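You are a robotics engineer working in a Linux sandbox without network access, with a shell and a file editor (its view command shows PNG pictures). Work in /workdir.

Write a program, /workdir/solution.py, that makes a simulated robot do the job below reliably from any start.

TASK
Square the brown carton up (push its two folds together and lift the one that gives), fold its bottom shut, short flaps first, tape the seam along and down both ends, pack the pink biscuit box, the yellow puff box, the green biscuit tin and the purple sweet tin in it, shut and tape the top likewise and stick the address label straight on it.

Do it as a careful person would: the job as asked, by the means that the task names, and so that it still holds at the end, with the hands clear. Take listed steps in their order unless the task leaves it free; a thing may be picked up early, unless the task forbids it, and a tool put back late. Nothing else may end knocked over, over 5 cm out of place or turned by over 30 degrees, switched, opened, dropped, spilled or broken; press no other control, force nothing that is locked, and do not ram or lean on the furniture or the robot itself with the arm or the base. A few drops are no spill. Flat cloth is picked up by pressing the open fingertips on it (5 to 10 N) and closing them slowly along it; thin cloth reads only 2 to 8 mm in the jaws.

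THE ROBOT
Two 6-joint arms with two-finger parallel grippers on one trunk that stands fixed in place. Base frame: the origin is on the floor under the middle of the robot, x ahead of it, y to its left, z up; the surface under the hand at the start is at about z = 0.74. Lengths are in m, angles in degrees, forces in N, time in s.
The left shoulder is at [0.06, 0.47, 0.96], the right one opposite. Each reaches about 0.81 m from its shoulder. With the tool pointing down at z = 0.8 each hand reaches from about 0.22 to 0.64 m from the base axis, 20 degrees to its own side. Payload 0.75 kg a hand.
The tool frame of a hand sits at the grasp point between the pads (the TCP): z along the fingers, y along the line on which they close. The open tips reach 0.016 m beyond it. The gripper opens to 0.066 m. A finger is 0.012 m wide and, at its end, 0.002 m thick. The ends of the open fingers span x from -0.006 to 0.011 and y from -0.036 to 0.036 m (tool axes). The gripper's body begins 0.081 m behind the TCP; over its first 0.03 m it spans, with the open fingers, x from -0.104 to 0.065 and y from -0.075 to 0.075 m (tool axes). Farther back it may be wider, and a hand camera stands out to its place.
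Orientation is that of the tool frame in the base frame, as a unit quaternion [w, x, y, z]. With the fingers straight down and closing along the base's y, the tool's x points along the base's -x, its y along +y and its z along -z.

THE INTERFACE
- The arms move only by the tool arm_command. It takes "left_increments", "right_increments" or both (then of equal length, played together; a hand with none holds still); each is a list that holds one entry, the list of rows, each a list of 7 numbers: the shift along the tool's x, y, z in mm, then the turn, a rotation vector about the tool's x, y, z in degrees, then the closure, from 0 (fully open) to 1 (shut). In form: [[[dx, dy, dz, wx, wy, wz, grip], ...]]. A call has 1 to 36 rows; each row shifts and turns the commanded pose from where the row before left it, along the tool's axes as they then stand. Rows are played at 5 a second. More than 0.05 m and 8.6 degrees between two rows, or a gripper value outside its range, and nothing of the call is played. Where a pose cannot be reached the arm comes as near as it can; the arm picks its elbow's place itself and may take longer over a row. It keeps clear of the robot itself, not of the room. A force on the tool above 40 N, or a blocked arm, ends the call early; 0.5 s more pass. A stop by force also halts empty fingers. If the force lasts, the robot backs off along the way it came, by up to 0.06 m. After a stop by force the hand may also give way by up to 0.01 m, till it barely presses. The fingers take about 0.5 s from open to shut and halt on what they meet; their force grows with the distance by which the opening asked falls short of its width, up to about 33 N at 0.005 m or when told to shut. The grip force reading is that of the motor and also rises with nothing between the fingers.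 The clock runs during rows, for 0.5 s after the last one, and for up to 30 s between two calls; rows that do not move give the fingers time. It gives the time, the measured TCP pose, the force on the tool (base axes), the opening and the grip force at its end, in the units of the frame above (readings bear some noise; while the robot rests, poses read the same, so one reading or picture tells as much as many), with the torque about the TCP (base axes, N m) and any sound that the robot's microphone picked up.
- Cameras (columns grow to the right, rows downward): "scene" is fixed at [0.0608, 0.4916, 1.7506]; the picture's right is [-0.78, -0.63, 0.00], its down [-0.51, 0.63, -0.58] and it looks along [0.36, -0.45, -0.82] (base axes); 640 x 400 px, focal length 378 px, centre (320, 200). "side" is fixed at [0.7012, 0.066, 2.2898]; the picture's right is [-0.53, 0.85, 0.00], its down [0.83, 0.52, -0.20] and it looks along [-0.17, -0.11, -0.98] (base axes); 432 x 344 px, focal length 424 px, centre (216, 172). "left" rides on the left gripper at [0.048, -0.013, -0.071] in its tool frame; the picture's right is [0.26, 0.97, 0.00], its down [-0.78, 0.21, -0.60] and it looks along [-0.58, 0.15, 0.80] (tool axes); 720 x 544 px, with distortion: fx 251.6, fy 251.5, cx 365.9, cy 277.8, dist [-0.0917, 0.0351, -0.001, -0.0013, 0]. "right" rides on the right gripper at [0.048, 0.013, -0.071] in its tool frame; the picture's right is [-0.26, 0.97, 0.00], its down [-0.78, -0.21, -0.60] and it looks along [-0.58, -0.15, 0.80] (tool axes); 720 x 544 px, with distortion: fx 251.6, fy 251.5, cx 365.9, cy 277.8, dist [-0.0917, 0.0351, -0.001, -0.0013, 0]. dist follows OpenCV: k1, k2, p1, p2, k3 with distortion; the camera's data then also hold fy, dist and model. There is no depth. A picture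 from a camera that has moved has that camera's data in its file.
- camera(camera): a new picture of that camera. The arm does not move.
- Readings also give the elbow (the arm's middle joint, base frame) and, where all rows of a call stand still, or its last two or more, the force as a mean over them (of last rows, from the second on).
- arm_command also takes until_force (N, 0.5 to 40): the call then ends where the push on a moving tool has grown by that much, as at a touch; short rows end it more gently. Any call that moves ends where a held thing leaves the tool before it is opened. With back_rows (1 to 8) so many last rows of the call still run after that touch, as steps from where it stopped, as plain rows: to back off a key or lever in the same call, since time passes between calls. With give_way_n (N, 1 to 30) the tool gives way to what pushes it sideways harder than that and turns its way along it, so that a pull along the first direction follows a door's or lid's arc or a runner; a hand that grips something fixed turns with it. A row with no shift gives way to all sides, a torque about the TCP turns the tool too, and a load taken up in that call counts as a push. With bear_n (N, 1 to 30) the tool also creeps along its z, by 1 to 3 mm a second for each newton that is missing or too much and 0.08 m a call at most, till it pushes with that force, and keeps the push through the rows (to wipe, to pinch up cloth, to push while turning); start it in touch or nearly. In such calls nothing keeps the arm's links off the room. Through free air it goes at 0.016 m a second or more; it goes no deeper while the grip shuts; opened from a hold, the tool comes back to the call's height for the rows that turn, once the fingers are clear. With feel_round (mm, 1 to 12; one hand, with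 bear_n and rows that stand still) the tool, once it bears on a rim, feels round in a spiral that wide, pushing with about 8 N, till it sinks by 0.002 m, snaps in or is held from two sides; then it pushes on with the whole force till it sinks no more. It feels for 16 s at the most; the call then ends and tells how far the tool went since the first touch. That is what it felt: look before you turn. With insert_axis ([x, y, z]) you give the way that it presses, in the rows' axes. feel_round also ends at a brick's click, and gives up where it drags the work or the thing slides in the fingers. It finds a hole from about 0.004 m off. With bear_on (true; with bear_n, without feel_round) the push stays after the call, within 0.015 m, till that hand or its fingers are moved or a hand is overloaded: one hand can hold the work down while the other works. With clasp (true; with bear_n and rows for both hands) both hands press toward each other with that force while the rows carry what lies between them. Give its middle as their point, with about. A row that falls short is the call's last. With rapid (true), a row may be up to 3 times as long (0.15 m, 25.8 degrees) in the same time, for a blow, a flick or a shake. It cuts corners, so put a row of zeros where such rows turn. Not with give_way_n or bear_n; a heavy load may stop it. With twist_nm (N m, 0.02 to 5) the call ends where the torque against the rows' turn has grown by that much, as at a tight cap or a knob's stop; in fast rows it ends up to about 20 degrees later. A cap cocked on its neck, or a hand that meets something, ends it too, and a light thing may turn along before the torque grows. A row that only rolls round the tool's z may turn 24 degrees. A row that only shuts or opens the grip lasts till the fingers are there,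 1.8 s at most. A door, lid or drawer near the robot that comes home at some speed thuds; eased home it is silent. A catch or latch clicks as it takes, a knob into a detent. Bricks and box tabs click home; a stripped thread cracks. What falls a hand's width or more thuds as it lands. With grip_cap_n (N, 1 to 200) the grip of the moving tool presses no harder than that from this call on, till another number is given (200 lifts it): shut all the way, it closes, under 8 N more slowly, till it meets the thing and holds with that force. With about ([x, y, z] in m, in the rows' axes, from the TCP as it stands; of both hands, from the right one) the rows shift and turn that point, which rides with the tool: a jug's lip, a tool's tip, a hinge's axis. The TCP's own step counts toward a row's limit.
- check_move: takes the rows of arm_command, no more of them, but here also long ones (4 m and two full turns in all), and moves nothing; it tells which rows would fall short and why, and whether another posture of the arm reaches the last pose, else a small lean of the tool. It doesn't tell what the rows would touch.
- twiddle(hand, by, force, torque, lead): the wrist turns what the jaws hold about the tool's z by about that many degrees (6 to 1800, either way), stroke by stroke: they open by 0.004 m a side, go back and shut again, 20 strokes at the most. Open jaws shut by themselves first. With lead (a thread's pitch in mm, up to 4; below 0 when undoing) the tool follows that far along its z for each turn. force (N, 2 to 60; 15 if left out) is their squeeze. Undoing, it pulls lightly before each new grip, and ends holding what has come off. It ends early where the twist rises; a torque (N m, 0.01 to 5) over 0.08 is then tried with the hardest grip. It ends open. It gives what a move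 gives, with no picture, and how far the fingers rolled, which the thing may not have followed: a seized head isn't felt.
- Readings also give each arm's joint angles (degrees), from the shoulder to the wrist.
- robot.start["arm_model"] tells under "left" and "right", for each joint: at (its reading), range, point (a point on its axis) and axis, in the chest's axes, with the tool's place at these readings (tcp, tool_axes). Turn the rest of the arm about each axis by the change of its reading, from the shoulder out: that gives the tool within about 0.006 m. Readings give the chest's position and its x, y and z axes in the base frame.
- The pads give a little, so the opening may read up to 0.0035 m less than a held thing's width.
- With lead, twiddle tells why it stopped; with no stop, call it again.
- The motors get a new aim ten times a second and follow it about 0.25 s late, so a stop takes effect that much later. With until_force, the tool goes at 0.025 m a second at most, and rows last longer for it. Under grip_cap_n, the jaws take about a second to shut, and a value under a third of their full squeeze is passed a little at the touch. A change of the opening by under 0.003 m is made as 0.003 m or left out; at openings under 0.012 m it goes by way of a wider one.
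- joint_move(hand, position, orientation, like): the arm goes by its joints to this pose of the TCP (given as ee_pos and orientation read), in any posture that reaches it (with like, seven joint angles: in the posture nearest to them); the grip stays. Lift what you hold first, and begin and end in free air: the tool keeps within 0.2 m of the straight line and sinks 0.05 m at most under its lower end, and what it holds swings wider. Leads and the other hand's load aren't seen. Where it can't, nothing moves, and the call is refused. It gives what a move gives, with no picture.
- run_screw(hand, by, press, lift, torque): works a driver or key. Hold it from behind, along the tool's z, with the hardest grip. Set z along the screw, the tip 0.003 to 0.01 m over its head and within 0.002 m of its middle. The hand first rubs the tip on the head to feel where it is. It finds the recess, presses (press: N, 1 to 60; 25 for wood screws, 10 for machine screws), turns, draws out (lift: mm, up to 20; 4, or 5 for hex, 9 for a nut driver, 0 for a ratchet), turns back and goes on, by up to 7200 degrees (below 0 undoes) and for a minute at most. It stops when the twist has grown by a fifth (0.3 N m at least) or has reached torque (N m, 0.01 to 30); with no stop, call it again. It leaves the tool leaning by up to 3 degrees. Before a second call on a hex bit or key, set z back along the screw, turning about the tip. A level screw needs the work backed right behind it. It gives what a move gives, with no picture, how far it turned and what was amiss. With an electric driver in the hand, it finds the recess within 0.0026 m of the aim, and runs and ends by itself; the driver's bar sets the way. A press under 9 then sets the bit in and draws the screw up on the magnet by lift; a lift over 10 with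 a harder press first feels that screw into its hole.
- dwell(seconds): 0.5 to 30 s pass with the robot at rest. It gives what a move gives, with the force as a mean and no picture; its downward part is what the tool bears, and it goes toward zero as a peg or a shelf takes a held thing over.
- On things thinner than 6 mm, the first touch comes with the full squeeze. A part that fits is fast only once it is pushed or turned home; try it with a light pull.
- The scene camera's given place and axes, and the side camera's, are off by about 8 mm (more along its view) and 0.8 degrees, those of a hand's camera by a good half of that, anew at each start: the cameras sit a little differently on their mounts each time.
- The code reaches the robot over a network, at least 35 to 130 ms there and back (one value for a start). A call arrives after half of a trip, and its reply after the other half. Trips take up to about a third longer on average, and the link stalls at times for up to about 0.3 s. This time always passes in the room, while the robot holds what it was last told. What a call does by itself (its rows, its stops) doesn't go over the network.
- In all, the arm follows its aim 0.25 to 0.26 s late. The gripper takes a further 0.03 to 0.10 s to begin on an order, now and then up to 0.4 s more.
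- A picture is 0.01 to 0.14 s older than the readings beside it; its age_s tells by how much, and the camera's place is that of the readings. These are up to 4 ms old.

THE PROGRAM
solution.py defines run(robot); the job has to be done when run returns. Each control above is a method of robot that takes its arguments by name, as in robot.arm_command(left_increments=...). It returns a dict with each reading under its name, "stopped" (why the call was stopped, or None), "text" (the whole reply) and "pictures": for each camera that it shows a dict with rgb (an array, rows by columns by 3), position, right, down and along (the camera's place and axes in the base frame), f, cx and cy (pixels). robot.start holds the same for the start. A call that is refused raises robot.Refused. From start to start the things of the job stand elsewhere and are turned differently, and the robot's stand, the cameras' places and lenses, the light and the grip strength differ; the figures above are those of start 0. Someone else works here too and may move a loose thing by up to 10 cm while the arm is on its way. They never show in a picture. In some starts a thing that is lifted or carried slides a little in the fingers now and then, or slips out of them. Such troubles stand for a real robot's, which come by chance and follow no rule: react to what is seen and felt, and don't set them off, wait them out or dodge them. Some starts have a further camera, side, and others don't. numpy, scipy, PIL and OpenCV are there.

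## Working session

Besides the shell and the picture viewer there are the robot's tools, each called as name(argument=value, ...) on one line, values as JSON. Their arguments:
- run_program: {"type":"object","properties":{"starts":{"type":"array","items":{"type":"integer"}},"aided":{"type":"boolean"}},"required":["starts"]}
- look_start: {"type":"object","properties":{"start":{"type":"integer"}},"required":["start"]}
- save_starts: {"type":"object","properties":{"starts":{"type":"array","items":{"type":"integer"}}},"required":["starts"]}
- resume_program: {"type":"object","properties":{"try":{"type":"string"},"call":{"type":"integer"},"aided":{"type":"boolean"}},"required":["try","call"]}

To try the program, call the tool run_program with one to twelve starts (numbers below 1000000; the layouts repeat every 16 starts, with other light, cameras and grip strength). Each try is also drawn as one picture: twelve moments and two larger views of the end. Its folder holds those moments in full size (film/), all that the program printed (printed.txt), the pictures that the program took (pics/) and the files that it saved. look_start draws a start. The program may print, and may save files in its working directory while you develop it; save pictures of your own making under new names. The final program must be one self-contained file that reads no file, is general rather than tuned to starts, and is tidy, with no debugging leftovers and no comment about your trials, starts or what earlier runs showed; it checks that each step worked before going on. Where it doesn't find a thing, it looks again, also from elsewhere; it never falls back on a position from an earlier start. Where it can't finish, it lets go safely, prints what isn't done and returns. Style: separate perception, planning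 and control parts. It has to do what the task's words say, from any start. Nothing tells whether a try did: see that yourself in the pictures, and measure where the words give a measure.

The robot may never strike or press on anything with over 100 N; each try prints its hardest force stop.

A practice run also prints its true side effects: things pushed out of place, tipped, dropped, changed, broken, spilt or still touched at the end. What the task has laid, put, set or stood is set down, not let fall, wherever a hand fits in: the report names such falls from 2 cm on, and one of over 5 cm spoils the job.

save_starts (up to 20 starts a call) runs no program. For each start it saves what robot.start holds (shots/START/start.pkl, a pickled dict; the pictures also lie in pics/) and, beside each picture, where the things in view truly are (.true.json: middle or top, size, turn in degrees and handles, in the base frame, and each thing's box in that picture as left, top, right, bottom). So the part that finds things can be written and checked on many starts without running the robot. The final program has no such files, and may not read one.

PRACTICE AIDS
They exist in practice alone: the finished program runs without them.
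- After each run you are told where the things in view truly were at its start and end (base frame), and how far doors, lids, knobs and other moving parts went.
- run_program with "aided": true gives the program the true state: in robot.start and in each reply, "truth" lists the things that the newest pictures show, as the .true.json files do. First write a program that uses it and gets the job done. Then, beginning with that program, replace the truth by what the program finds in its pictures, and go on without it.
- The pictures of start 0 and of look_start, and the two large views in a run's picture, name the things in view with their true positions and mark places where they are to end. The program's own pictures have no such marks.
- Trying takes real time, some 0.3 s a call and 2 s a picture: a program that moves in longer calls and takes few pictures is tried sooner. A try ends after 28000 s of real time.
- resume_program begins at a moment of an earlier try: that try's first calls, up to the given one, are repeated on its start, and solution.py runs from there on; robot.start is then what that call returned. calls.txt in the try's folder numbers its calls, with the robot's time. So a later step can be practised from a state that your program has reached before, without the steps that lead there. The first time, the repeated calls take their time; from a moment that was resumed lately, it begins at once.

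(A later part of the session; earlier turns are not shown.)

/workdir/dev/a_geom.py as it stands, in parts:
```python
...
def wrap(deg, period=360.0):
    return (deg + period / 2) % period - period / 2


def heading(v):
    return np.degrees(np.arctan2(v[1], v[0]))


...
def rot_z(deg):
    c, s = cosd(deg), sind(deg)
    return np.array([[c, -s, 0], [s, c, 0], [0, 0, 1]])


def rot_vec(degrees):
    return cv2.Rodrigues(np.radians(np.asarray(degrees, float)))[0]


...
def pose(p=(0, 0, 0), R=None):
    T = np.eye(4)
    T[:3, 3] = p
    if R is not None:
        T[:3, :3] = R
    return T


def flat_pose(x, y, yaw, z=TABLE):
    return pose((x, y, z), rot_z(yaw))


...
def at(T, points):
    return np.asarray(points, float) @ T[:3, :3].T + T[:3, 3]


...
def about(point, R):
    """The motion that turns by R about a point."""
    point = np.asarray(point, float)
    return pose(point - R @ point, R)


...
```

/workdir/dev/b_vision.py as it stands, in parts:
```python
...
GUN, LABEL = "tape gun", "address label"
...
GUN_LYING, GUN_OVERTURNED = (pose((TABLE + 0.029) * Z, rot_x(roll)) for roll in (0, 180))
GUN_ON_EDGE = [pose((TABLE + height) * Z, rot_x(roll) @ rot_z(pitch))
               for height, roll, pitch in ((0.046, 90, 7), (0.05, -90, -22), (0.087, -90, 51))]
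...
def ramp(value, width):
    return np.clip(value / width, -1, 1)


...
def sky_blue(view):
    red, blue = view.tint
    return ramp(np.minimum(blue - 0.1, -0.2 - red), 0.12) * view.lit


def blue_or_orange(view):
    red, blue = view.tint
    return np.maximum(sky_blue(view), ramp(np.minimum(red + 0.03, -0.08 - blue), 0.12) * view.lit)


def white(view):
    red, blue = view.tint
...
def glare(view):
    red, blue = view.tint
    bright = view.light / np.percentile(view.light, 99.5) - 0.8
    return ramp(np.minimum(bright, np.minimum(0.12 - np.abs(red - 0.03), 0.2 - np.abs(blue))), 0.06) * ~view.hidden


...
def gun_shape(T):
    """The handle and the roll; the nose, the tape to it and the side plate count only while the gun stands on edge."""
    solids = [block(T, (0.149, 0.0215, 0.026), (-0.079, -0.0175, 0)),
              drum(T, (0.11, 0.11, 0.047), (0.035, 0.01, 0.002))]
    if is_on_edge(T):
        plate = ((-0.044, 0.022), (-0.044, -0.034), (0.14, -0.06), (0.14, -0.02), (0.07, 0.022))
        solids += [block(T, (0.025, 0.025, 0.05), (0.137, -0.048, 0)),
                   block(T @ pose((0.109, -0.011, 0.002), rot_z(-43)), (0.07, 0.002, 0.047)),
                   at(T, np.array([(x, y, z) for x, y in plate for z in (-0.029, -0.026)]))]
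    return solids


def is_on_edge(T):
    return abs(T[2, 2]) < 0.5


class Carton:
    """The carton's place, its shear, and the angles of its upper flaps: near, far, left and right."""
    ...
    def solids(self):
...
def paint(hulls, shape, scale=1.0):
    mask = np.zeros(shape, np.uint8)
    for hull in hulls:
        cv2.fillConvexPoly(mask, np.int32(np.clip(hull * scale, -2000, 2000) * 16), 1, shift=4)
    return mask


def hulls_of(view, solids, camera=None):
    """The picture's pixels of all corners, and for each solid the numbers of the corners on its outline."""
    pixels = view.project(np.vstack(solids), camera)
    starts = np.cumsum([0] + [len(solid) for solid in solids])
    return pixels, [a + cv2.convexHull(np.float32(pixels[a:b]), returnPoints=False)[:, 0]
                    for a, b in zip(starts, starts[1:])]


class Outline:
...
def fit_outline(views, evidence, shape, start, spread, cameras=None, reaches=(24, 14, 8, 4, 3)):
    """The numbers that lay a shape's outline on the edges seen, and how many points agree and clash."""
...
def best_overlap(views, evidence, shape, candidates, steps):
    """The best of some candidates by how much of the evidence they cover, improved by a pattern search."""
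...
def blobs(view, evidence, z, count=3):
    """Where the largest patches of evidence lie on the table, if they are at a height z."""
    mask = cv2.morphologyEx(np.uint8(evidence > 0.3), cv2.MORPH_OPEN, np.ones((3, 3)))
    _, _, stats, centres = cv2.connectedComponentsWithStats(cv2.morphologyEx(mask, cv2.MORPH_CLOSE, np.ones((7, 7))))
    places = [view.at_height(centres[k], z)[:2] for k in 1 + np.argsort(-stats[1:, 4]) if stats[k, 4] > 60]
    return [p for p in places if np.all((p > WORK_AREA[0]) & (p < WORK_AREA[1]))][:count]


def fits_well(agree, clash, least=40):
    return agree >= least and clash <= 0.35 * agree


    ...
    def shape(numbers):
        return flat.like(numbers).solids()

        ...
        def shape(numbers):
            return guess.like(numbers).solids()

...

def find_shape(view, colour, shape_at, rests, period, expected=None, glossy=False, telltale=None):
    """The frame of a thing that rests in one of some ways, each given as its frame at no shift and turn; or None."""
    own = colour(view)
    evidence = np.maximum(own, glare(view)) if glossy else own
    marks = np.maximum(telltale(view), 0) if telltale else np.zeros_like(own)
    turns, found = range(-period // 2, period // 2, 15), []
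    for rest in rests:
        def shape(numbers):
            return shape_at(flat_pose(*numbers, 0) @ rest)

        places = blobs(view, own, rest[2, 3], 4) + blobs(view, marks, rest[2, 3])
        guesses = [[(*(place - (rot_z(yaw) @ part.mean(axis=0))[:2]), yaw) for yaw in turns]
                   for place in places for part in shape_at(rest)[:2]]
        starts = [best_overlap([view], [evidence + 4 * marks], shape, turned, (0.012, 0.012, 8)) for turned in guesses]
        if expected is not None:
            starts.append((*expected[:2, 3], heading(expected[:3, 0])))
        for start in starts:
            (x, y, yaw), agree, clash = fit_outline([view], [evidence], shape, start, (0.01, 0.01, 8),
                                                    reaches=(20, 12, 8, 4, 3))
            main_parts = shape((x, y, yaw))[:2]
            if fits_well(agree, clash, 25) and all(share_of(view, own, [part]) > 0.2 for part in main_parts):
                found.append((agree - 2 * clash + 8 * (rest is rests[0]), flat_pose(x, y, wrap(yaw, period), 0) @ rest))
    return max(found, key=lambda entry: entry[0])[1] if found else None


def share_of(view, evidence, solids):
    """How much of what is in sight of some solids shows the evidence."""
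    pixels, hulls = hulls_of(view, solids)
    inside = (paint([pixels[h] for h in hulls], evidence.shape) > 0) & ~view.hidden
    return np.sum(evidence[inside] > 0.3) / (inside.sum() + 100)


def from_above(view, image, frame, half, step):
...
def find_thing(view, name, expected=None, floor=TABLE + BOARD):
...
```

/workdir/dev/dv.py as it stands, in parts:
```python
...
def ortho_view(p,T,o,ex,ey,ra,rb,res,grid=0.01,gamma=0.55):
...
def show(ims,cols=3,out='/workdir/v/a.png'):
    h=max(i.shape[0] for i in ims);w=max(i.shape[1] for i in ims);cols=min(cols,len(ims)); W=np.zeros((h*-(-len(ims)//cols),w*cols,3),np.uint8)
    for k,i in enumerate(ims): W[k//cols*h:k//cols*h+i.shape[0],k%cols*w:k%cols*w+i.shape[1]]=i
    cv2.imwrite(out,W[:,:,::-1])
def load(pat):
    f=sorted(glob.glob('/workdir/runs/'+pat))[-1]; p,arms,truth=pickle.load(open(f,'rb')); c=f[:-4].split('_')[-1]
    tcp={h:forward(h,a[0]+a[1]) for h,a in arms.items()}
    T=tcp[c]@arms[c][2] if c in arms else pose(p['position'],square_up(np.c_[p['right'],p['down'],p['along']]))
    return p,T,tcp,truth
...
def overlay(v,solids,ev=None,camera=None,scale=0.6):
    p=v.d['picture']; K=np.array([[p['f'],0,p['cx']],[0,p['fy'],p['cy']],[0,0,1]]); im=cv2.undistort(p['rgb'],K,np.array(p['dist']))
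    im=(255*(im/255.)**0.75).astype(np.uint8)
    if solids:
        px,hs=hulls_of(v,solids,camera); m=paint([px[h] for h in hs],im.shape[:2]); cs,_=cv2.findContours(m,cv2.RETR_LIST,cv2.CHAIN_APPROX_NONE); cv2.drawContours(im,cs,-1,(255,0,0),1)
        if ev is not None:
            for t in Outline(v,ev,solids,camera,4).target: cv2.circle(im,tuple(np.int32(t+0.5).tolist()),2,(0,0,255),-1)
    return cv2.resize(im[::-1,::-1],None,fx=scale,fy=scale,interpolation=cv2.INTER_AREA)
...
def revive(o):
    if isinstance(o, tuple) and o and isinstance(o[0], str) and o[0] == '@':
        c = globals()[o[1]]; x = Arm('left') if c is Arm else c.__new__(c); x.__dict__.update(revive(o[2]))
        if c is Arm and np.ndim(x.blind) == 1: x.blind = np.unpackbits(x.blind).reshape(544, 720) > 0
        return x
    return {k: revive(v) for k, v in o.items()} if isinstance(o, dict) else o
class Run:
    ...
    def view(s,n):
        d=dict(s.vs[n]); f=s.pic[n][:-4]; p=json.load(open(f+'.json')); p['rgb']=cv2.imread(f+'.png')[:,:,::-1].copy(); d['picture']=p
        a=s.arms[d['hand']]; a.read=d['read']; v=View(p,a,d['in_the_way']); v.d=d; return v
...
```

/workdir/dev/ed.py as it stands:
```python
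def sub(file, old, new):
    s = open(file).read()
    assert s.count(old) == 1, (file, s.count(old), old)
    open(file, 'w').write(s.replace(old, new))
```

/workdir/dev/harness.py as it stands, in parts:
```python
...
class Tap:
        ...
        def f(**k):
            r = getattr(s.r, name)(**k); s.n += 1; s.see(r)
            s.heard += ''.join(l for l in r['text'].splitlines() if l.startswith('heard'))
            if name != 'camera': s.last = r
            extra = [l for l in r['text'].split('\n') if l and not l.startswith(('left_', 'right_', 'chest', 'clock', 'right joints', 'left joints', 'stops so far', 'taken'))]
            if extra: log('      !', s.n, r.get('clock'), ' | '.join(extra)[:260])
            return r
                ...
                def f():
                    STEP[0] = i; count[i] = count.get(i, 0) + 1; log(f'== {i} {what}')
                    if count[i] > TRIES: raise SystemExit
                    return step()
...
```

```bash
cd /workdir/dev; cat dv.py | head -70; cat q13.py; ls /workdir/runs/123_start211/pics | tail -32 | grep png | tr '\n' ' '
```

```text
import pickle,glob,sys,warnings; warnings.simplefilter("ignore")
exec(open('/workdir/dev/a_geom.py').read())
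for f in sorted(glob.glob('/workdir/dev/b_*.py')): exec(open(f).read())
exec(open('/workdir/dev/c_control.py').read())
for f in sorted(glob.glob('/workdir/dev/d_*.py')): exec(open(f).read())
np.set_printoptions(precision=3,suppress=True,linewidth=200)
def proj(p,T,X):
    c=(np.asarray(X)-T[:3,3])@T[:3,:3]; x=c[...,0]/c[...,2]; y=c[...,1]/c[...,2]
    if 'dist' in p:
        k1,k2,p1,p2,k3=p['dist']; r=x*x+y*y; f=1+k1*r+k2*r*r
        x,y=x*f+2*p1*x*y+p2*(r+2*x*x), y*f+p1*(r+2*y*y)+2*p2*x*y
    u=np.stack([p['f']*x+p['cx'],p.get('fy',p['f'])*y+p['cy']],-1); u[c[...,2]<0.005]=-1e4; return u
def ortho_view(p,T,o,ex,ey,ra,rb,res,grid=0.01,gamma=0.55):
    a=np.arange(ra[0],ra[1],res); b=np.arange(rb[1],rb[0],-res)
    P=np.asarray(o)+a[None,:,None]*np.asarray(ex)+b[:,None,None]*np.asarray(ey); u=proj(p,T,P).astype(np.float32)
    im=cv2.remap(p['rgb'],u[...,0],u[...,1],cv2.INTER_CUBIC); im=(255*(im/255.)**gamma).astype(np.uint8); ov=im.copy()
    for g in np.arange(np.ceil(ra[0]/grid)*grid,ra[1],grid):
        x=int(round((g-ra[0])/res)); cv2.line(ov,(x,0),(x,len(b)),(255,0,0),1); cv2.putText(im,f'{g*1000:.0f}',(x+1,10),0,0.33,(255,255,0),1)
    for g in np.arange(np.ceil(rb[0]/grid)*grid,rb[1],grid):
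        y=int(round((rb[1]-g)/res)); cv2.line(ov,(0,y),(len(a),y),(255,0,0),1); cv2.putText(im,f'{g*1000:.0f}',(1,y-1),0,0.33,(255,255,0),1)
    return cv2.addWeighted(im,0.7,ov,0.3,0)
def show(ims,cols=3,out='/workdir/v/a.png'):
    h=max(i.shape[0] for i in ims);w=max(i.shape[1] for i in ims);cols=min(cols,len(ims)); W=np.zeros((h*-(-len(ims)//cols),w*cols,3),np.uint8)
    for k,i in enumerate(ims): W[k//cols*h:k//cols*h+i.shape[0],k%cols*w:k%cols*w+i.shape[1]]=i
    cv2.imwrite(out,W[:,:,::-1])
def load(pat):
    f=sorted(glob.glob('/workdir/runs/'+pat))[-1]; p,arms,truth=pickle.load(open(f,'rb')); c=f[:-4].split('_')[-1]
    tcp={h:forward(h,a[0]+a[1]) for h,a in arms.items()}
    T=tcp[c]@arms[c][2] if c in arms else pose(p['position'],square_up(np.c_[p['right'],p['down'],p['along']]))
    return p,T,tcp,truth
def mkview(d,arm):
    arm.read=d['read']; v=View(d['picture'],arm); v.d=d; return v
def overlay(v,solids,ev=None,camera=None,scale=0.6):
    p=v.d['picture']; K=np.array([[p['f'],0,p['cx']],[0,p['fy'],p['cy']],[0,0,1]]); im=cv2.undistort(p['rgb'],K,np.array(p['dist']))
    im=(255*(im/255.)**0.75).astype(np.uint8)
    if solids:
        px,hs=hulls_of(v,solids,camera); m=paint([px[h] for h in hs],im.shape[:2]); cs,_=cv2.findContours(m,cv2.RETR_LIST,cv2.CHAIN_APPROX_NONE); cv2.drawContours(im,cs,-1,(255,0,0),1)
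        if ev is not None:
            for t in Outline(v,ev,solids,camera,4).target: cv2.circle(im,tuple(np.int32(t+0.5).tolist()),2,(0,0,255),-1)
    return cv2.resize(im[::-1,::-1],None,fx=scale,fy=scale,interpolation=cv2.INTER_AREA)
def flat_true(t):
    t=t['brown carton']; yaw=t['yaw']+90; c=np.array(t['centre'])-rot_z(yaw)@(0,0.075,0); return Carton('lying',c[0],c[1],yaw,88)
def data(s):
    D=pickle.load(open(f'/workdir/runs/076_start{s}/data.pkl','rb')); arms={h:Arm(h) for h in SIDE}; C=pickle.load(open('/workdir/dev/cals.pkl','rb'))[s]
    for h in arms: arms[h].__dict__.update(C[h])
    return D,arms
import json
def revive(o):
    if isinstance(o, tuple) and o and isinstance(o[0], str) and o[0] == '@':
        c = globals()[o[1]]; x = Arm('left') if c is Arm else c.__new__(c); x.__dict__.update(revive(o[2]))
        if c is Arm and np.ndim(x.blind) == 1: x.blind = np.unpackbits(x.blind).reshape(544, 720) > 0
        return x
    return {k: revive(v) for k, v in o.items()} if isinstance(o, dict) else o
class Run:
    def __init__(s,pat='[0-9]*'):
        s.d=sorted(glob.glob('/workdir/runs/'+pat+'*/'))[-1]; s.rec,vs=pickle.load(open(s.d+'rec.pkl','rb')); s.vs={v['n']:v for v in vs}
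        s.job=revive(pickle.load(open(s.d+'state_end.pkl','rb'))[2]); s.arms=s.job.body.arms
        pics=sorted((f for f in glob.glob(s.d+'pics/*.png') if '/000_' not in f),key=lambda f:int(f.split('/')[-1].split('_')[0]))
        ns=[int(l.split()[0]) for l in open(s.d+'calls.txt') if l.split()[-1]=='camera']; s.pic=dict(zip(ns[::-1],pics[::-1]))
    def view(s,n):
        d=dict(s.vs[n]); f=s.pic[n][:-4]; p=json.load(open(f+'.json')); p['rgb']=cv2.imread(f+'.png')[:,:,::-1].copy(); d['picture']=p
        a=s.arms[d['hand']]; a.read=d['read']; v=View(p,a,d['in_the_way']); v.d=d; return v
    def moves(s,a,b):
        for n,t,w,r,H in s.rec:
            if a<=n<=b: print(n,f'{t:.0f}',w,r[0] or '',*[f"| {h[0]} {x['pose'][:3,3]} e{((x['pose']-x['goal'])[:3,3]*1000).round().astype(int)} P{x['push'].round().astype(int)} w{x['width']}" for h,x in H.items()])
def evim(ev,scale=0.6): return cv2.resize(np.uint8(np.repeat(ev[::-1,::-1,None],3,2)*127+128),None,fx=scale,fy=scale,interpolation=cv2.INTER_AREA)
def taping(pat,k=0):
    R=Run(pat); L=open(R.d+'log.txt').read().split('\n'); st=[int(l.split('call')[1].split()[0]) for l in L if '> run_tape' in l][k]
    heard={int(l.split()[1]):l.split('heard: ')[1] for l in L if 'heard' in l}
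    c=revive(pickle.load(open(R.d+f'state_{st:03d}.pkl','rb'))[2]).carton; out=[]
exec(open('dv.py').read())
import time
bad=0;N=0;t0=time.time()
for r in sys.argv[1:]:
  R=Run(r)
  for l in open(R.d+'log.txt'):
    if 'thing' in l and 'tape gun' in l:
        n=int(l.split()[1]); t=R.vs[n]['truth'].get('blue tape gun'); T=find_thing(R.view(n),GUN); N+=1
        if t is None: continue
        if T is None or t['tilt']>5 or T[2,2]<0.5 or np.linalg.norm(T[:2,3]-t['centre'][:2])>0.012: print(r[-3:],n,None if T is None else (T[:3,3],round(heading(T[:3,0])),T[2,1:3].round()),t['centre'],t['yaw'],t['tilt'])
print(N,(time.time()-t0)/N)
591_right.png 594_right.png 598_right.png 601_right.png 604_right.png 607_right.png 610_right.png 613_right.png 625_right.png 628_right.png 631_right.png 635_right.png 638_right.png 641_right.png 644_right.png 647_right.png 
```

```bash
cd /workdir/dev; rm -f /workdir/v/a.png; python3 - <<'EOF'
exec(open('dv.py').read())
R=Run('123_start211'); ims=[]
for n in (484,490,493,496,512,522,528,538,541):
    v=R.view(n); T=find_thing(v,GUN)
    im=overlay(v,gun_shape(T) if T is not None else [],scale=0.55).copy(); cv2.putText(im,str(n),(5,15),0,0.5,(255,255,0),1); ims.append(im)
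show(ims,3)
EOF
```

```text
(no output)
```

View /workdir/v/a.png

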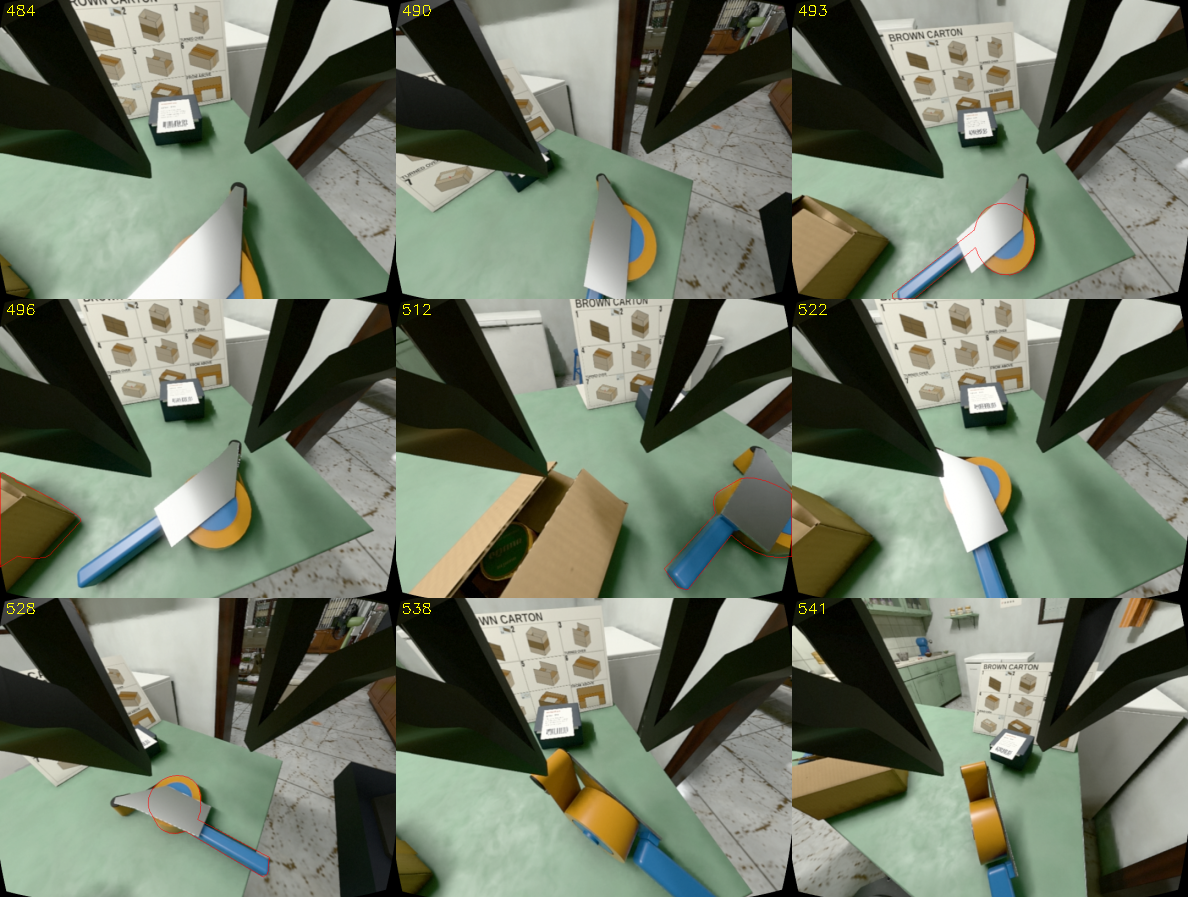

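```bash
cd /workdir/dev; cat > q22.py <<'EOF'
exec(open('dv.py').read())
import time
sets=[]
for d in sorted(glob.glob('/workdir/runs/1[0-2][0-9]_*/')):
    try: L=open(d+'log.txt').read().split('\n'); R=Run(d.split('/')[-2])
    except Exception as e: continue
    ns=[int(l.split()[1]) for l in L if l.startswith('    thing') and 'tape gun' in l]
    states=sorted(int(f.split('_')[-1][:-4]) for f in glob.glob(d+'state_[0-9]*.pkl'))
    for n in ns:
        if n not in R.vs or n not in R.pic: continue
        t=R.vs[n]['truth'].get('blue tape gun')
        fallen=(t is not None and t['tilt']>5) or (d.endswith('123_start211/') and n>480)
        k=[s for s in states if s<=n]
        if not k: continue
        c=revive(pickle.load(open(d+f'state_{k[-1]:03d}.pkl','rb'))[2]).carton
        sets.append((d.split('/')[-2],n,fallen,t,None if c is None else (c.stance,c.numbers)))
pickle.dump(sets,open('gunset.pkl','wb')); print(len(sets),sum(s[2] for s in sets))
from collections import Counter
print(Counter((s[0],None if s[3] is None else round(s[3]['tilt'])) for s in sets if s[2]))
EOF
python3 q22.py
```

```text
443 165
Counter({('115_start131', 90): 40, ('112_start131', 52): 30, ('123_start211', None): 25, ('117_start131', 90): 17, ('120_start132', 175): 16, ('111_start131', 90): 11, ('121_start132', 90): 8, ('122_start132', 90): 5, ('116_start132', 90): 4, ('112_start131', 90): 2, ('113_start131', 90): 1, ('114_start131', 90): 1, ('119_start132', 90): 1, ('119_start132', 175): 1, ('119_start132', 176): 1, ('122_start132', 175): 1, ('122_start132', 176): 1})
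```

```bash
cd /workdir/dev; cat > q23.py <<'EOF'
exec(open('dv.py').read())
import time
from collections import Counter
sets=pickle.load(open('gunset.pkl','rb')); mode=sys.argv[1]; runs={}; res=Counter(); t0=time.time(); out=[]
sel=[s for i,s in enumerate(sets) if (s[2] if mode=='f' else (not s[2] and i%3==0))]
if mode=='f':  # thin out repeats
    seen=Counter(); keep=[]
    for s in sel:
        seen[s[0]]+=1
        if seen[s[0]]<=14 or s[0].startswith('123'): keep.append(s)
    sel=keep
for d,n,fallen,t,c in sel:
    R=runs.get(d) or runs.setdefault(d,Run(d)); v=R.view(n)
    if c is not None and len(sys.argv)>2: v.in_the_way=[*v.in_the_way,*Carton(c[0],*c[1][:4],c[1][4:]).solids()]
    T=find_thing(v,GUN)
    if T is None: r='none'
    elif t is None: r='?'
    else: r='ok' if np.linalg.norm(T[:3,3]-t['centre'])<0.025 and np.linalg.norm(at(T,(-0.094,-0.018,0))-t['handles'][0])<0.035 and (t['tilt']<20)==(T[2,2]>0.5) and (t['tilt']>160)==(T[2,2]<-0.5) else 'WRONG'
    res[r]+=1; out.append((d,n,r,T,t))
    if r=='WRONG' or (r=='?' and fallen): print(d[:3],n,r,T[:3,3],round(heading(T[:3,0])),T[2,1:3].round(1),t and (t['centre'],t['yaw'],t['tilt']))
print(res,(time.time()-t0)/len(sel)); print('none:',[(d[:3],n) for d,n,r,_,_ in out if r=='none']); pickle.dump(out,open(f'gunout_{mode}.pkl','wb'))
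if mode=='n': e=np.array([[*((T[:2,3]-t['centre'][:2])*1000),wrap(heading(T[:3,0])-t['yaw'])] for _,_,r,T,t in out if r=='ok']); print(e.mean(0),e.std(0))
EOF
(python3 q23.py f > /tmp/f0.txt &  python3 q23.py n > /tmp/n0.txt; wait); cat /tmp/f0.txt /tmp/n0.txt
```

```text
123 493 ? [ 0.382 -0.367  0.769] -70 [ 0. -1.] None
123 496 ? [ 0.456 -0.119  0.79 ] -131 [-0.9  0. ] None
123 512 ? [ 0.384 -0.366  0.769] -72 [ 0. -1.] None
123 528 ? [ 0.427 -0.352  0.769] 8 [ 0. -1.] None
Counter({'none': 78, 'ok': 34, '?': 4}) 1.126716957010072
none: [('112', 286), ('112', 289), ('112', 292), ('112', 295), ('112', 298), ('112', 301), ('112', 304), ('112', 307), ('112', 310), ('112', 313), ('112', 316), ('112', 328), ('115', 308), ('115', 311), ('115', 314), ('115', 317), ('115', 320), ('115', 323), ('115', 326), ('115', 329), ('115', 341), ('115', 344), ('115', 347), ('115', 350), ('115', 353), ('115', 356), ('116', 348), ('116', 351), ('116', 399), ('117', 265), ('117', 327), ('117', 342), ('117', 354), ('119', 292), ('120', 305), ('120', 308), ('120', 311), ('120', 314), ('120', 317), ('120', 320), ('120', 323), ('120', 326), ('120', 338), ('120', 341), ('120', 344), ('120', 347), ('120', 350), ('120', 353), ('121', 292), ('121', 295), ('121', 301), ('121', 307), ('121', 310), ('121', 313), ('122', 295), ('122', 298), ('122', 332), ('123', 484), ('123', 487), ('123', 490), ('123', 522), ('123', 525), ('123', 538), ('123', 541), ('123', 544), ('123', 547), ('123', 550), ('123', 553), ('123', 556), ('123', 559), ('123', 571), ('123', 574), ('123', 577), ('123', 580), ('123', 583), ('123', 586), ('123', 589), ('123', 592)]
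Counter({'ok': 62, '?': 25, 'none': 5}) 1.288593432177668
none: [('107', 119), ('107', 137), ('107', 146), ('107', 164), ('123', 243)]
[ 1.823 -0.902 -0.349] [4.751 2.173 0.519]
```

```bash
cd /workdir/dev; python3 - <<'EOF'
from ed import sub
B='b_vision.py'
sub(B,'''def blue_or_orange(view):
    red, blue = view.tint
    return np.maximum(sky_blue(view), ramp(np.minimum(red + 0.03, -0.08 - blue), 0.12) * view.lit)
''','''def blue_or_orange(view):
    """Grey tells nothing here: it may be the tape gun's side plate."""
    red, blue = view.tint
    orange = ramp(np.minimum(red + 0.03, -0.08 - blue), 0.12) * view.lit
    return np.maximum(sky_blue(view), orange) * np.clip((np.hypot(red, blue) - 0.1) / 0.06, 0, 1)
''')
sub(B,'''    """The handle and the roll; the nose, the tape to it and the side plate count only while the gun stands on edge."""''',
'''    """The handle and the roll; the nose, the tape to it and the side plate count only once the gun has fallen over."""''')
sub(B,'''    if is_on_edge(T):
        plate''','''    if T[2, 2] < 0.5:
        plate''')
sub(B,'''    marks = np.maximum(telltale(view), 0) if telltale else np.zeros_like(own)
''','''    marks = np.maximum(telltale(view), 0) if telltale else np.zeros_like(own)
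    colours = (marks, own) if telltale else (own,)
''')
sub(B,'''            main_parts = shape((x, y, yaw))[:2]
            if fits_well(agree, clash, 25) and all(share_of(view, own, [part]) > 0.2 for part in main_parts):
''','''            shares = [share_of(view, image, [part]) for image, part in zip(colours, shape((x, y, yaw)))]
            if fits_well(agree, clash, 25) and min(shares) > 0.2:
''')
EOF
(python3 q23.py f c > /tmp/f0.txt &  python3 q23.py n c > /tmp/n0.txt; wait); cat /tmp/f0.txt /tmp/n0.txt
```

```text
123 522 ? [ 0.426 -0.349  0.769] 9 [ 0. -1.] None
123 528 ? [ 0.427 -0.351  0.769] 8 [ 0. -1.] None
123 547 ? [ 0.405 -0.476  0.79 ] 41 [-0.9  0. ] None
123 580 ? [ 0.405 -0.474  0.79 ] 42 [-0.9  0. ] None
Counter({'none': 79, 'ok': 33, '?': 4}) 1.397167107154583
none: [('112', 286), ('112', 289), ('112', 292), ('112', 295), ('112', 298), ('112', 301), ('112', 304), ('112', 307), ('112', 310), ('112', 313), ('112', 316), ('112', 328), ('115', 308), ('115', 311), ('115', 314), ('115', 317), ('115', 320), ('115', 323), ('115', 326), ('115', 329), ('115', 341), ('115', 344), ('115', 347), ('115', 350), ('115', 353), ('115', 356), ('116', 348), ('116', 351), ('116', 399), ('117', 265), ('117', 309), ('117', 327), ('117', 342), ('117', 354), ('119', 292), ('120', 305), ('120', 308), ('120', 311), ('120', 314), ('120', 317), ('120', 320), ('120', 323), ('120', 326), ('120', 338), ('120', 341), ('120', 344), ('120', 347), ('120', 350), ('120', 353), ('121', 292), ('121', 295), ('121', 301), ('121', 307), ('121', 310), ('121', 313), ('122', 295), ('122', 298), ('122', 312), ('123', 484), ('123', 487), ('123', 490), ('123', 493), ('123', 496), ('123', 512), ('123', 525), ('123', 538), ('123', 541), ('123', 544), ('123', 550), ('123', 553), ('123', 556), ('123',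 559), ('123', 571), ('123', 574), ('123', 577), ('123', 583), ('123', 586), ('123', 589), ('123', 592)]
Counter({'ok': 61, '?': 25, 'none': 6}) 1.6092764061430227
none: [('107', 119), ('107', 137), ('107', 146), ('107', 164), ('116', 280), ('123', 243)]
[ 1.805 -0.928 -0.358] [4.797 2.167 0.53 ]
```

```bash
cd /workdir/dev; rm -f /workdir/v/a.png; python3 - <<'EOF'
exec(open('dv.py').read())
R=Run('123_start211'); ims=[]
for n,rest,st in ((496,GUN_OVERTURNED,(0.383,-0.366,-71)),(512,GUN_OVERTURNED,(0.383,-0.366,-71)),(490,GUN_OVERTURNED,(0.383,-0.366,-71)),(538,GUN_ON_EDGE[1],(0.40,-0.478,41)),(541,GUN_ON_EDGE[1],(0.40,-0.478,41)),(544,GUN_ON_EDGE[1],(0.40,-0.478,41)),(547,GUN_ON_EDGE[1],(0.40,-0.478,41)),(550,GUN_ON_EDGE[1],(0.40,-0.478,41)),(553,GUN_ON_EDGE[1],(0.40,-0.478,41))):
    v=R.view(n); ev=blue_or_orange(v); shape=lambda x: gun_shape(flat_pose(*x,0)@rest)
    x,a,c=fit_outline([v],[ev],shape,st,(0.01,0.01,8),reaches=(20,12,8,4,3)); print(n,x,a,c,[round(share_of(v,e,[p]),2) for e,p in zip((sky_blue(v),ev),shape(x))])
    im=overlay(v,shape(x),ev,scale=0.6).copy(); cv2.putText(im,str(n),(5,15),0,0.5,(255,255,0),1); ims.append(im)
show(ims,3)
EOF
```

```text
496 [  0.385  -0.369 -71.088] 49 80 [np.float64(0.27), np.float64(0.45)]
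512 [  0.385  -0.369 -71.058] 49 36 [np.float64(0.72), np.float64(0.2)]
490 [  0.383  -0.372 -70.723] 58 18 [np.float64(0.11), np.float64(0.39)]
538 [ 0.404 -0.479 41.077] 58 72 [np.float64(0.82), np.float64(0.9)]
541 [ 0.399 -0.474 39.089] 71 23 [np.float64(0.66), np.float64(0.84)]
544 [ 0.405 -0.476 41.433] 55 18 [np.float64(0.79), np.float64(0.88)]
547 [ 0.405 -0.475 41.848] 66 23 [np.float64(0.84), np.float64(0.88)]
550 [ 0.396 -0.47  35.454] 39 18 [np.float64(0.0), np.float64(0.89)]
553 [ 0.4   -0.474 39.287] 40 37 [np.float64(0.78), np.float64(0.8)]
```

View /workdir/v/a.png

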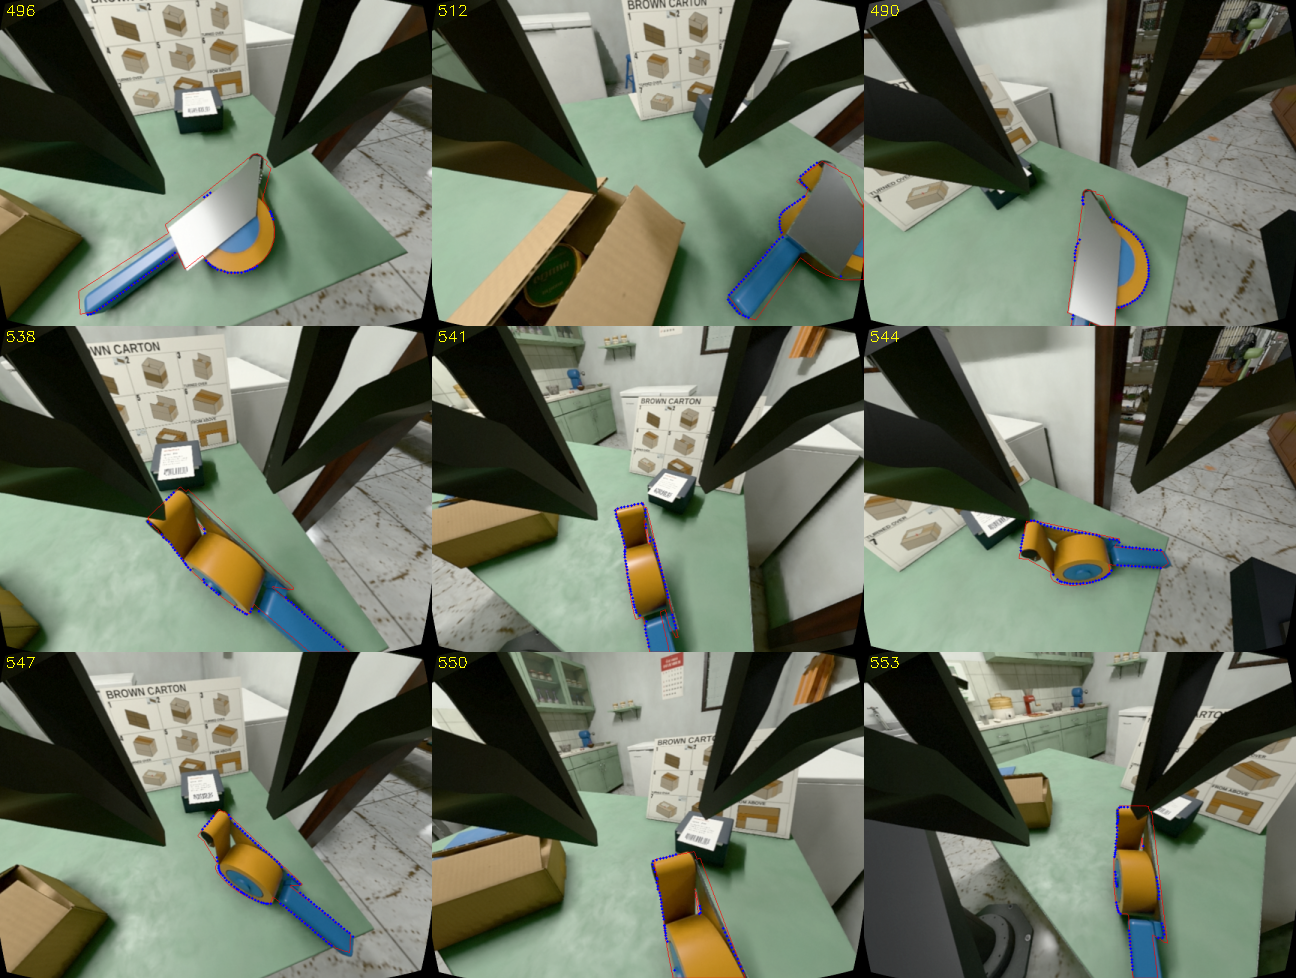

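```bash
cd /workdir/dev; cat > q24.py <<'EOF'
exec(open('dv.py').read())
from collections import Counter
sets=pickle.load(open('gunset.pkl','rb')); runs={}; out=[]; part=int(sys.argv[1])
seen=Counter(); sel=[]
for i,s in enumerate(sets):
    if s[2]:
        seen[s[0]]+=1
        if seen[s[0]]<=14 or s[0].startswith('123'): sel.append(s)
    elif i%5==0 and s[3]: sel.append(s)
def quality(view,ev,solids):
    px,hs=hulls_of(view,solids); m=paint([px[h] for h in hs],ev.shape); near=cv2.dilate(m,np.ones((41,41)))>0
    return np.sum(ev[m>0])/(np.sum(np.maximum(ev[near],0))+300)
for d,n,fallen,t,c in sel[part::2]:
    R=runs.get(d) or runs.setdefault(d,Run(d)); view=R.view(n)
    if t is None:
        T=flat_pose(0.383,-0.366,-71,0)@GUN_OVERTURNED if n<520 else flat_pose(0.427,-0.351,8,0)@GUN_OVERTURNED if n<530 else flat_pose(0.40,-0.478,41,0)@GUN_ON_EDGE[1]
        t=dict(centre=T[:3,3],handles=[at(T,(-0.094,-0.018,0))],tilt=np.degrees(np.arccos(T[2,2])))
    if c is not None: view.in_the_way=[*view.in_the_way,*Carton(c[0],*c[1][:4],c[1][4:]).solids()]
    own=blue_or_orange(view); marks=np.maximum(sky_blue(view),0); turns=range(-180,180,15); H=[]
    for k,rest in enumerate((GUN_LYING,GUN_OVERTURNED,*GUN_ON_EDGE)):
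        shape=lambda x: gun_shape(flat_pose(*x,0)@rest)
        places = blobs(view, own, rest[2, 3], 4) + blobs(view, marks, rest[2, 3])
        guesses = [[(*(place - (rot_z(yaw) @ part_.mean(axis=0))[:2]), yaw) for yaw in turns] for place in places for part_ in gun_shape(rest)[:2]]
        for g in guesses:
            st=best_overlap([view],[own+4*marks],shape,g,(0.012,0.012,8))
            x,a,cl=fit_outline([view],[own],shape,st,(0.01,0.01,8),reaches=(20,12,8,4,3)); T=flat_pose(*x,0)@rest
            ok=np.linalg.norm(T[:3,3]-t['centre'])<0.025 and np.linalg.norm(at(T,(-0.094,-0.018,0))-t['handles'][0])<0.035 and (t['tilt']<20)==(T[2,2]>0.5) and (t['tilt']>160)==(T[2,2]<-0.5)
            H.append((k,ok,a,cl,quality(view,own,shape(x)),share_of(view,marks,[shape(x)[0]]),share_of(view,own,[shape(x)[1]]),*x))
    out.append((d[:3],n,t['tilt'],np.array(H,float).reshape(-1,10)))
pickle.dump(out,open(f'hyp{part}.pkl','wb'))
EOF
(python3 q24.py 0 & python3 q24.py 1; wait); cat > q25.py <<'EOF'
import pickle,numpy as np
from collections import Counter
np.set_printoptions(precision=2,suppress=True,linewidth=200)
D=sorted(pickle.load(open('hyp0.pkl','rb'))+pickle.load(open('hyp1.pkl','rb')),key=lambda e:e[:2])
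def ev(name,acc,rank,verbose=False):
    r=Counter(); w=[]
    for d,n,tilt,H in D:
        k,ok,a,c,q,s0,s1=H[:,:7].T; m=acc(a,c,q,s0,s1)
        g='lying' if tilt<5 else 'fallen'
        if not m.any(): r[g,'none+' if ok.any() else 'none']+=1; continue
        i=np.argmax(np.where(m,rank(k,a,c,q),-1e9)); r[g,'ok' if ok[i] else 'WRONG']+=1
        if not ok[i]: w.append((d,n,round(tilt),H[i]))
    print(name,sorted(r.items()))
    if verbose:
        for x in w: print('   ',*x)
sh=lambda s0,s1:(s0>0.2)&(s1>0.15)
ev('old',lambda a,c,q,s0,s1:(a>=25)&(c<=.35*a)&sh(s0,s1),lambda k,a,c,q:a-2*c+8*(k==0))
for th in (0.6,0.7,0.8):
    ev(f'q{th} rank q',lambda a,c,q,s0,s1:(a>=25)&(q>th)&sh(s0,s1),lambda k,a,c,q:q,th==0.7)
    ev(f'q{th} rank mix',lambda a,c,q,s0,s1:(a>=25)&(q>th)&sh(s0,s1),lambda k,a,c,q:a-c+200*q)
EOF
python3 q25.py
```

```text
old [(('fallen', 'none'), 32), (('fallen', 'none+'), 47), (('fallen', 'ok'), 37), (('lying', 'none+'), 1), (('lying', 'ok'), 41)]
q0.6 rank q [(('fallen', 'WRONG'), 11), (('fallen', 'none'), 31), (('fallen', 'none+'), 14), (('fallen', 'ok'), 60), (('lying', 'WRONG'), 2), (('lying', 'none+'), 6), (('lying', 'ok'), 34)]
q0.6 rank mix [(('fallen', 'WRONG'), 11), (('fallen', 'none'), 31), (('fallen', 'none+'), 14), (('fallen', 'ok'), 60), (('lying', 'WRONG'), 1), (('lying', 'none+'), 6), (('lying', 'ok'), 35)]
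q0.7 rank q [(('fallen', 'WRONG'), 10), (('fallen', 'none'), 31), (('fallen', 'none+'), 17), (('fallen', 'ok'), 58), (('lying', 'WRONG'), 2), (('lying', 'none+'), 10), (('lying', 'ok'), 30)]
    108 453 0 [   0.      0.     25.     22.      0.86    0.83    0.28    0.27   -0.43 -171.77]
    111 485 0 [   0.      0.     31.     20.      0.75    0.86    0.2     0.29   -0.44 -171.52]
    112 286 52 [  0.     0.    36.    70.     0.79   0.79   0.97   0.6   -0.37 -91.12]
    112 289 52 [  0.     0.    33.    36.     0.75   0.65   0.96   0.6   -0.35 -92.81]
    112 292 52 [  0.     0.    35.    35.     0.82   0.84   0.94   0.61  -0.36 -91.29]
    112 307 52 [  0.     0.    48.    55.     0.8    0.76   0.97   0.6   -0.37 -93.29]
    112 310 52 [  0.     0.    34.    44.     0.78   0.68   0.96   0.6   -0.35 -92.84]
    112 313 52 [  0.     0.    33.    36.     0.8    0.84   0.94   0.61  -0.36 -89.57]
    112 316 52 [  0.     0.    26.    37.     0.8    0.61   0.94   0.6   -0.36 -89.08]
    112 328 52 [  0.     0.    43.    63.     0.79   0.77   0.96   0.6   -0.37 -92.54]
    119 302 175 [  0.     0.    30.     9.     0.81   0.47   0.27   0.41  -0.39 -11.83]
    121 292 90 [   4.      0.     44.     40.      0.84    0.72    0.97    0.36   -0.42 -141.88]
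q0.7 rank mix [(('fallen', 'WRONG'), 10), (('fallen', 'none'), 31), (('fallen', 'none+'), 17), (('fallen', 'ok'), 58), (('lying', 'WRONG'), 1), (('lying', 'none+'), 10), (('lying', 'ok'), 31)]
q0.8 rank q [(('fallen', 'WRONG'), 4), (('fallen', 'none'), 31), (('fallen', 'none+'), 30), (('fallen', 'ok'), 51), (('lying', 'WRONG'), 1), (('lying', 'none+'), 15), (('lying', 'ok'), 26)]
q0.8 rank mix [(('fallen', 'WRONG'), 4), (('fallen', 'none'), 31), (('fallen', 'none+'), 30), (('fallen', 'ok'), 51), (('lying', 'WRONG'), 1), (('lying', 'none+'), 15), (('lying', 'ok'), 26)]
```

```bash
cd /workdir/dev; rm -f /workdir/v/a.png; cat > q26.py <<'EOF'
exec(open('dv.py').read())
def fit6(R,ns,rest,st,full=False):
    vs=[R.view(n) for n in ns]; ev=[blue_or_orange(v) for v in vs]
    fr=lambda x: flat_pose(*x[:3],x[3])@rest@pose(R=rot_vec((x[4],x[5],x[6])))
    ax=np.abs(rest[2,:3]); sp=np.where(ax==ax.max(),0,5)
    x,a,c=fit_outline(vs,ev,lambda x:gun_shape(fr(x))[:5 if full else 2],(*st,0,0,0,0),(0.01,0.01,8,0.01,*sp),reaches=(20,12,8,4,3,3)); print(ns,x,a,c); return vs,fr(x)
R=Run('123_start211')
vs,T=fit6(R,(484,487,490,493,496,512),GUN_OVERTURNED,(0.383,-0.366,-71))
vs2,T2=fit6(R,(522,525,528),GUN_OVERTURNED,(0.427,-0.351,8))
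vs3,T3=fit6(R,(538,541,544,547,553),GUN_ON_EDGE[1],(0.40,-0.478,41))
ims=[]
for v,G in ((vs[4],T),(vs2[2],T2)):
    ims.append(ortho_view(v.d['picture'],v.pose,at(G,(0,0,-0.029)),G[:3,0],G[:3,1],(-0.07,0.17),(-0.08,0.07),0.0004))
for v,y in ((vs3[1],-0.04),(vs3[4],-0.04)):
    ims.append(ortho_view(v.d['picture'],v.pose,at(T3,(0,y,0)),T3[:3,0],T3[:3,2],(-0.07,0.17),(-0.07,0.07),0.0004))
show(ims,2)
EOF
python3 q26.py
```

```text
(484, 487, 490, 493, 496, 512) [  0.384  -0.37  -70.873  -0.001  -0.395   5.984   0.   ] 225 43
(522, 525, 528) [ 0.422 -0.35   9.232  0.001 -6.086  2.011  0.   ] 137 4
(538, 541, 544, 547, 553) [ 0.401 -0.476 38.424  0.011 -0.09   0.     2.571] 260 86
```

View /workdir/v/a.png

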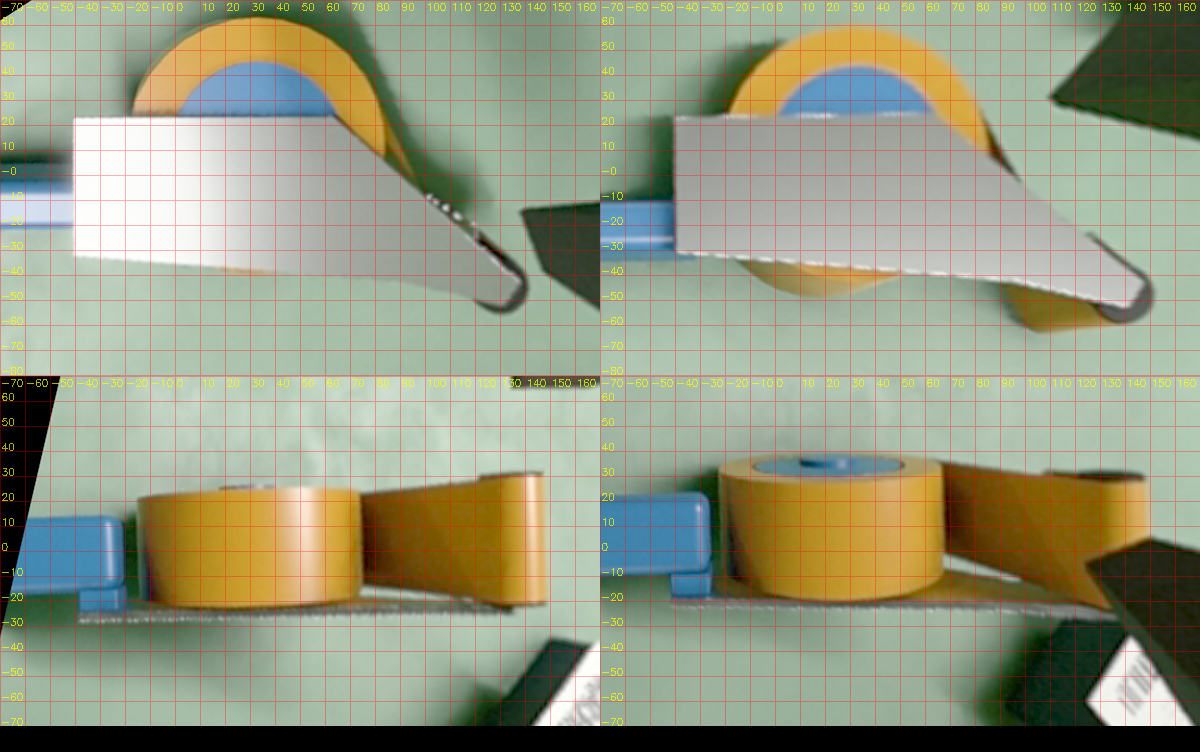

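```bash
cd /workdir/dev; python3 - <<'EOF'
from ed import sub
B='b_vision.py'
sub(B,'''((-0.044, 0.022), (-0.044, -0.034), (0.14, -0.06), (0.14, -0.02), (0.07, 0.022))''','''((-0.041, 0.022), (-0.041, -0.031), (0.133, -0.052), (0.138, -0.043), (0.064, 0.022))''')
s=open(B).read(); a=s.index('def find_shape'); b=s.index('def share_of')
s=s[:a]+'''def find_shape(view, colour, shape_at, rests, period, expected=None, glossy=False, telltale=None):
    """The frame of a thing, or None. Its rests are its frames at no shift and turn; in all but the first it may rock.

    A telltale is a colour that only the first of its solids has.
    """
    own = colour(view)
    evidence = np.maximum(own, glare(view)) if glossy else own
    marks = np.maximum(telltale(view), 0) if telltale else np.zeros_like(own)
    turns, found = range(-period // 2, period // 2, 15), []
    for rest in rests:
        def shape(numbers):
            x, y, yaw, up, *tilt = numbers
            return shape_at(flat_pose(x, y, yaw, up) @ about(rest[:3, 3], rot_vec((*tilt, 0))) @ rest)

        places = blobs(view, own, rest[2, 3], 4) + blobs(view, marks, rest[2, 3])
        guesses = [[(*(place - (rot_z(yaw) @ part.mean(axis=0))[:2]), yaw, 0, 0, 0) for yaw in turns]
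                   for place in places for part in shape_at(rest)[:2]]
        starts = [best_overlap([view], [evidence + 4 * marks], shape, turned, (0.012, 0.012, 8, 0, 0, 0))
                  for turned in guesses]
        if expected is not None:
            starts.append((*expected[:2, 3], heading(expected[:3, 0]), 0, 0, 0))
        spread = (0.01, 0.01, 8, 0, 0, 0) if rest is rests[0] else (0.01, 0.01, 8, 0.005, 4, 4)
        for start in starts:
            numbers, agree, clash = fit_outline([view], [evidence], shape, start, spread, reaches=(20, 12, 8, 4, 3))
            shares = [share_of(view, image, [part]) for image, part in zip([marks, own][not telltale:], shape(numbers))]
            if fits_well(agree, clash, 25) and min(shares) > 0.15 and np.all(np.abs(numbers[3:]) < (0.02, 12, 12)):
                frame = flat_pose(*numbers[:2], wrap(numbers[2], period), 0) @ rest
                found.append((agree - 2 * clash + 8 * (rest is rests[0]), frame))
    return max(found, key=lambda entry: entry[0])[1] if found else None


'''+s[b:]
open(B,'w').write(s)
s=open('q23.py').read()
s=s.replace("    T=find_thing(v,GUN)\n","""    T=find_thing(v,GUN)
    if t is None and fallen:
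        G=flat_pose(0.383,-0.366,-71,0)@GUN_OVERTURNED if n<520 else flat_pose(0.427,-0.351,8,0)@GUN_OVERTURNED if n<530 else flat_pose(0.40,-0.478,41,0)@GUN_ON_EDGE[1]
        t=dict(centre=G[:3,3],handles=[at(G,(-0.094,-0.018,0))],tilt=np.degrees(np.arccos(G[2,2])),yaw=0)
""").replace("if seen[s[0]]<=14 or s[0].startswith('123')","if (seen[s[0]]<=14 or s[0].startswith('123')) and s[0][:3] not in ('115',)")
open('q23.py','w').write(s)
EOF
(python3 q23.py f c > /tmp/f0.txt &  python3 q23.py n c > /tmp/n0.txt; wait); cat /tmp/f0.txt /tmp/n0.txt
```

```text
Counter({'none': 52, 'ok': 50}) 1.683417053783641
none: [('112', 286), ('112', 289), ('112', 292), ('112', 295), ('112', 298), ('112', 301), ('112', 304), ('112', 307), ('112', 310), ('112', 313), ('112', 316), ('112', 328), ('116', 348), ('116', 351), ('117', 265), ('119', 292), ('120', 305), ('120', 308), ('120', 311), ('120', 314), ('120', 317), ('120', 320), ('120', 323), ('120', 326), ('120', 338), ('120', 341), ('120', 344), ('120', 347), ('120', 350), ('120', 353), ('121', 292), ('121', 295), ('121', 301), ('121', 310), ('121', 313), ('122', 295), ('122', 298), ('123', 484), ('123', 487), ('123', 490), ('123', 496), ('123', 525), ('123', 538), ('123', 541), ('123', 550), ('123', 556), ('123', 559), ('123', 571), ('123', 574), ('123', 583), ('123', 589), ('123', 592)]
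Counter({'ok': 61, '?': 26, 'none': 5}) 1.8774667978286743
none: [('107', 119), ('107', 137), ('107', 146), ('107', 164), ('116', 280)]
[ 1.805 -0.928 -0.358] [4.797 2.167 0.53 ]
```

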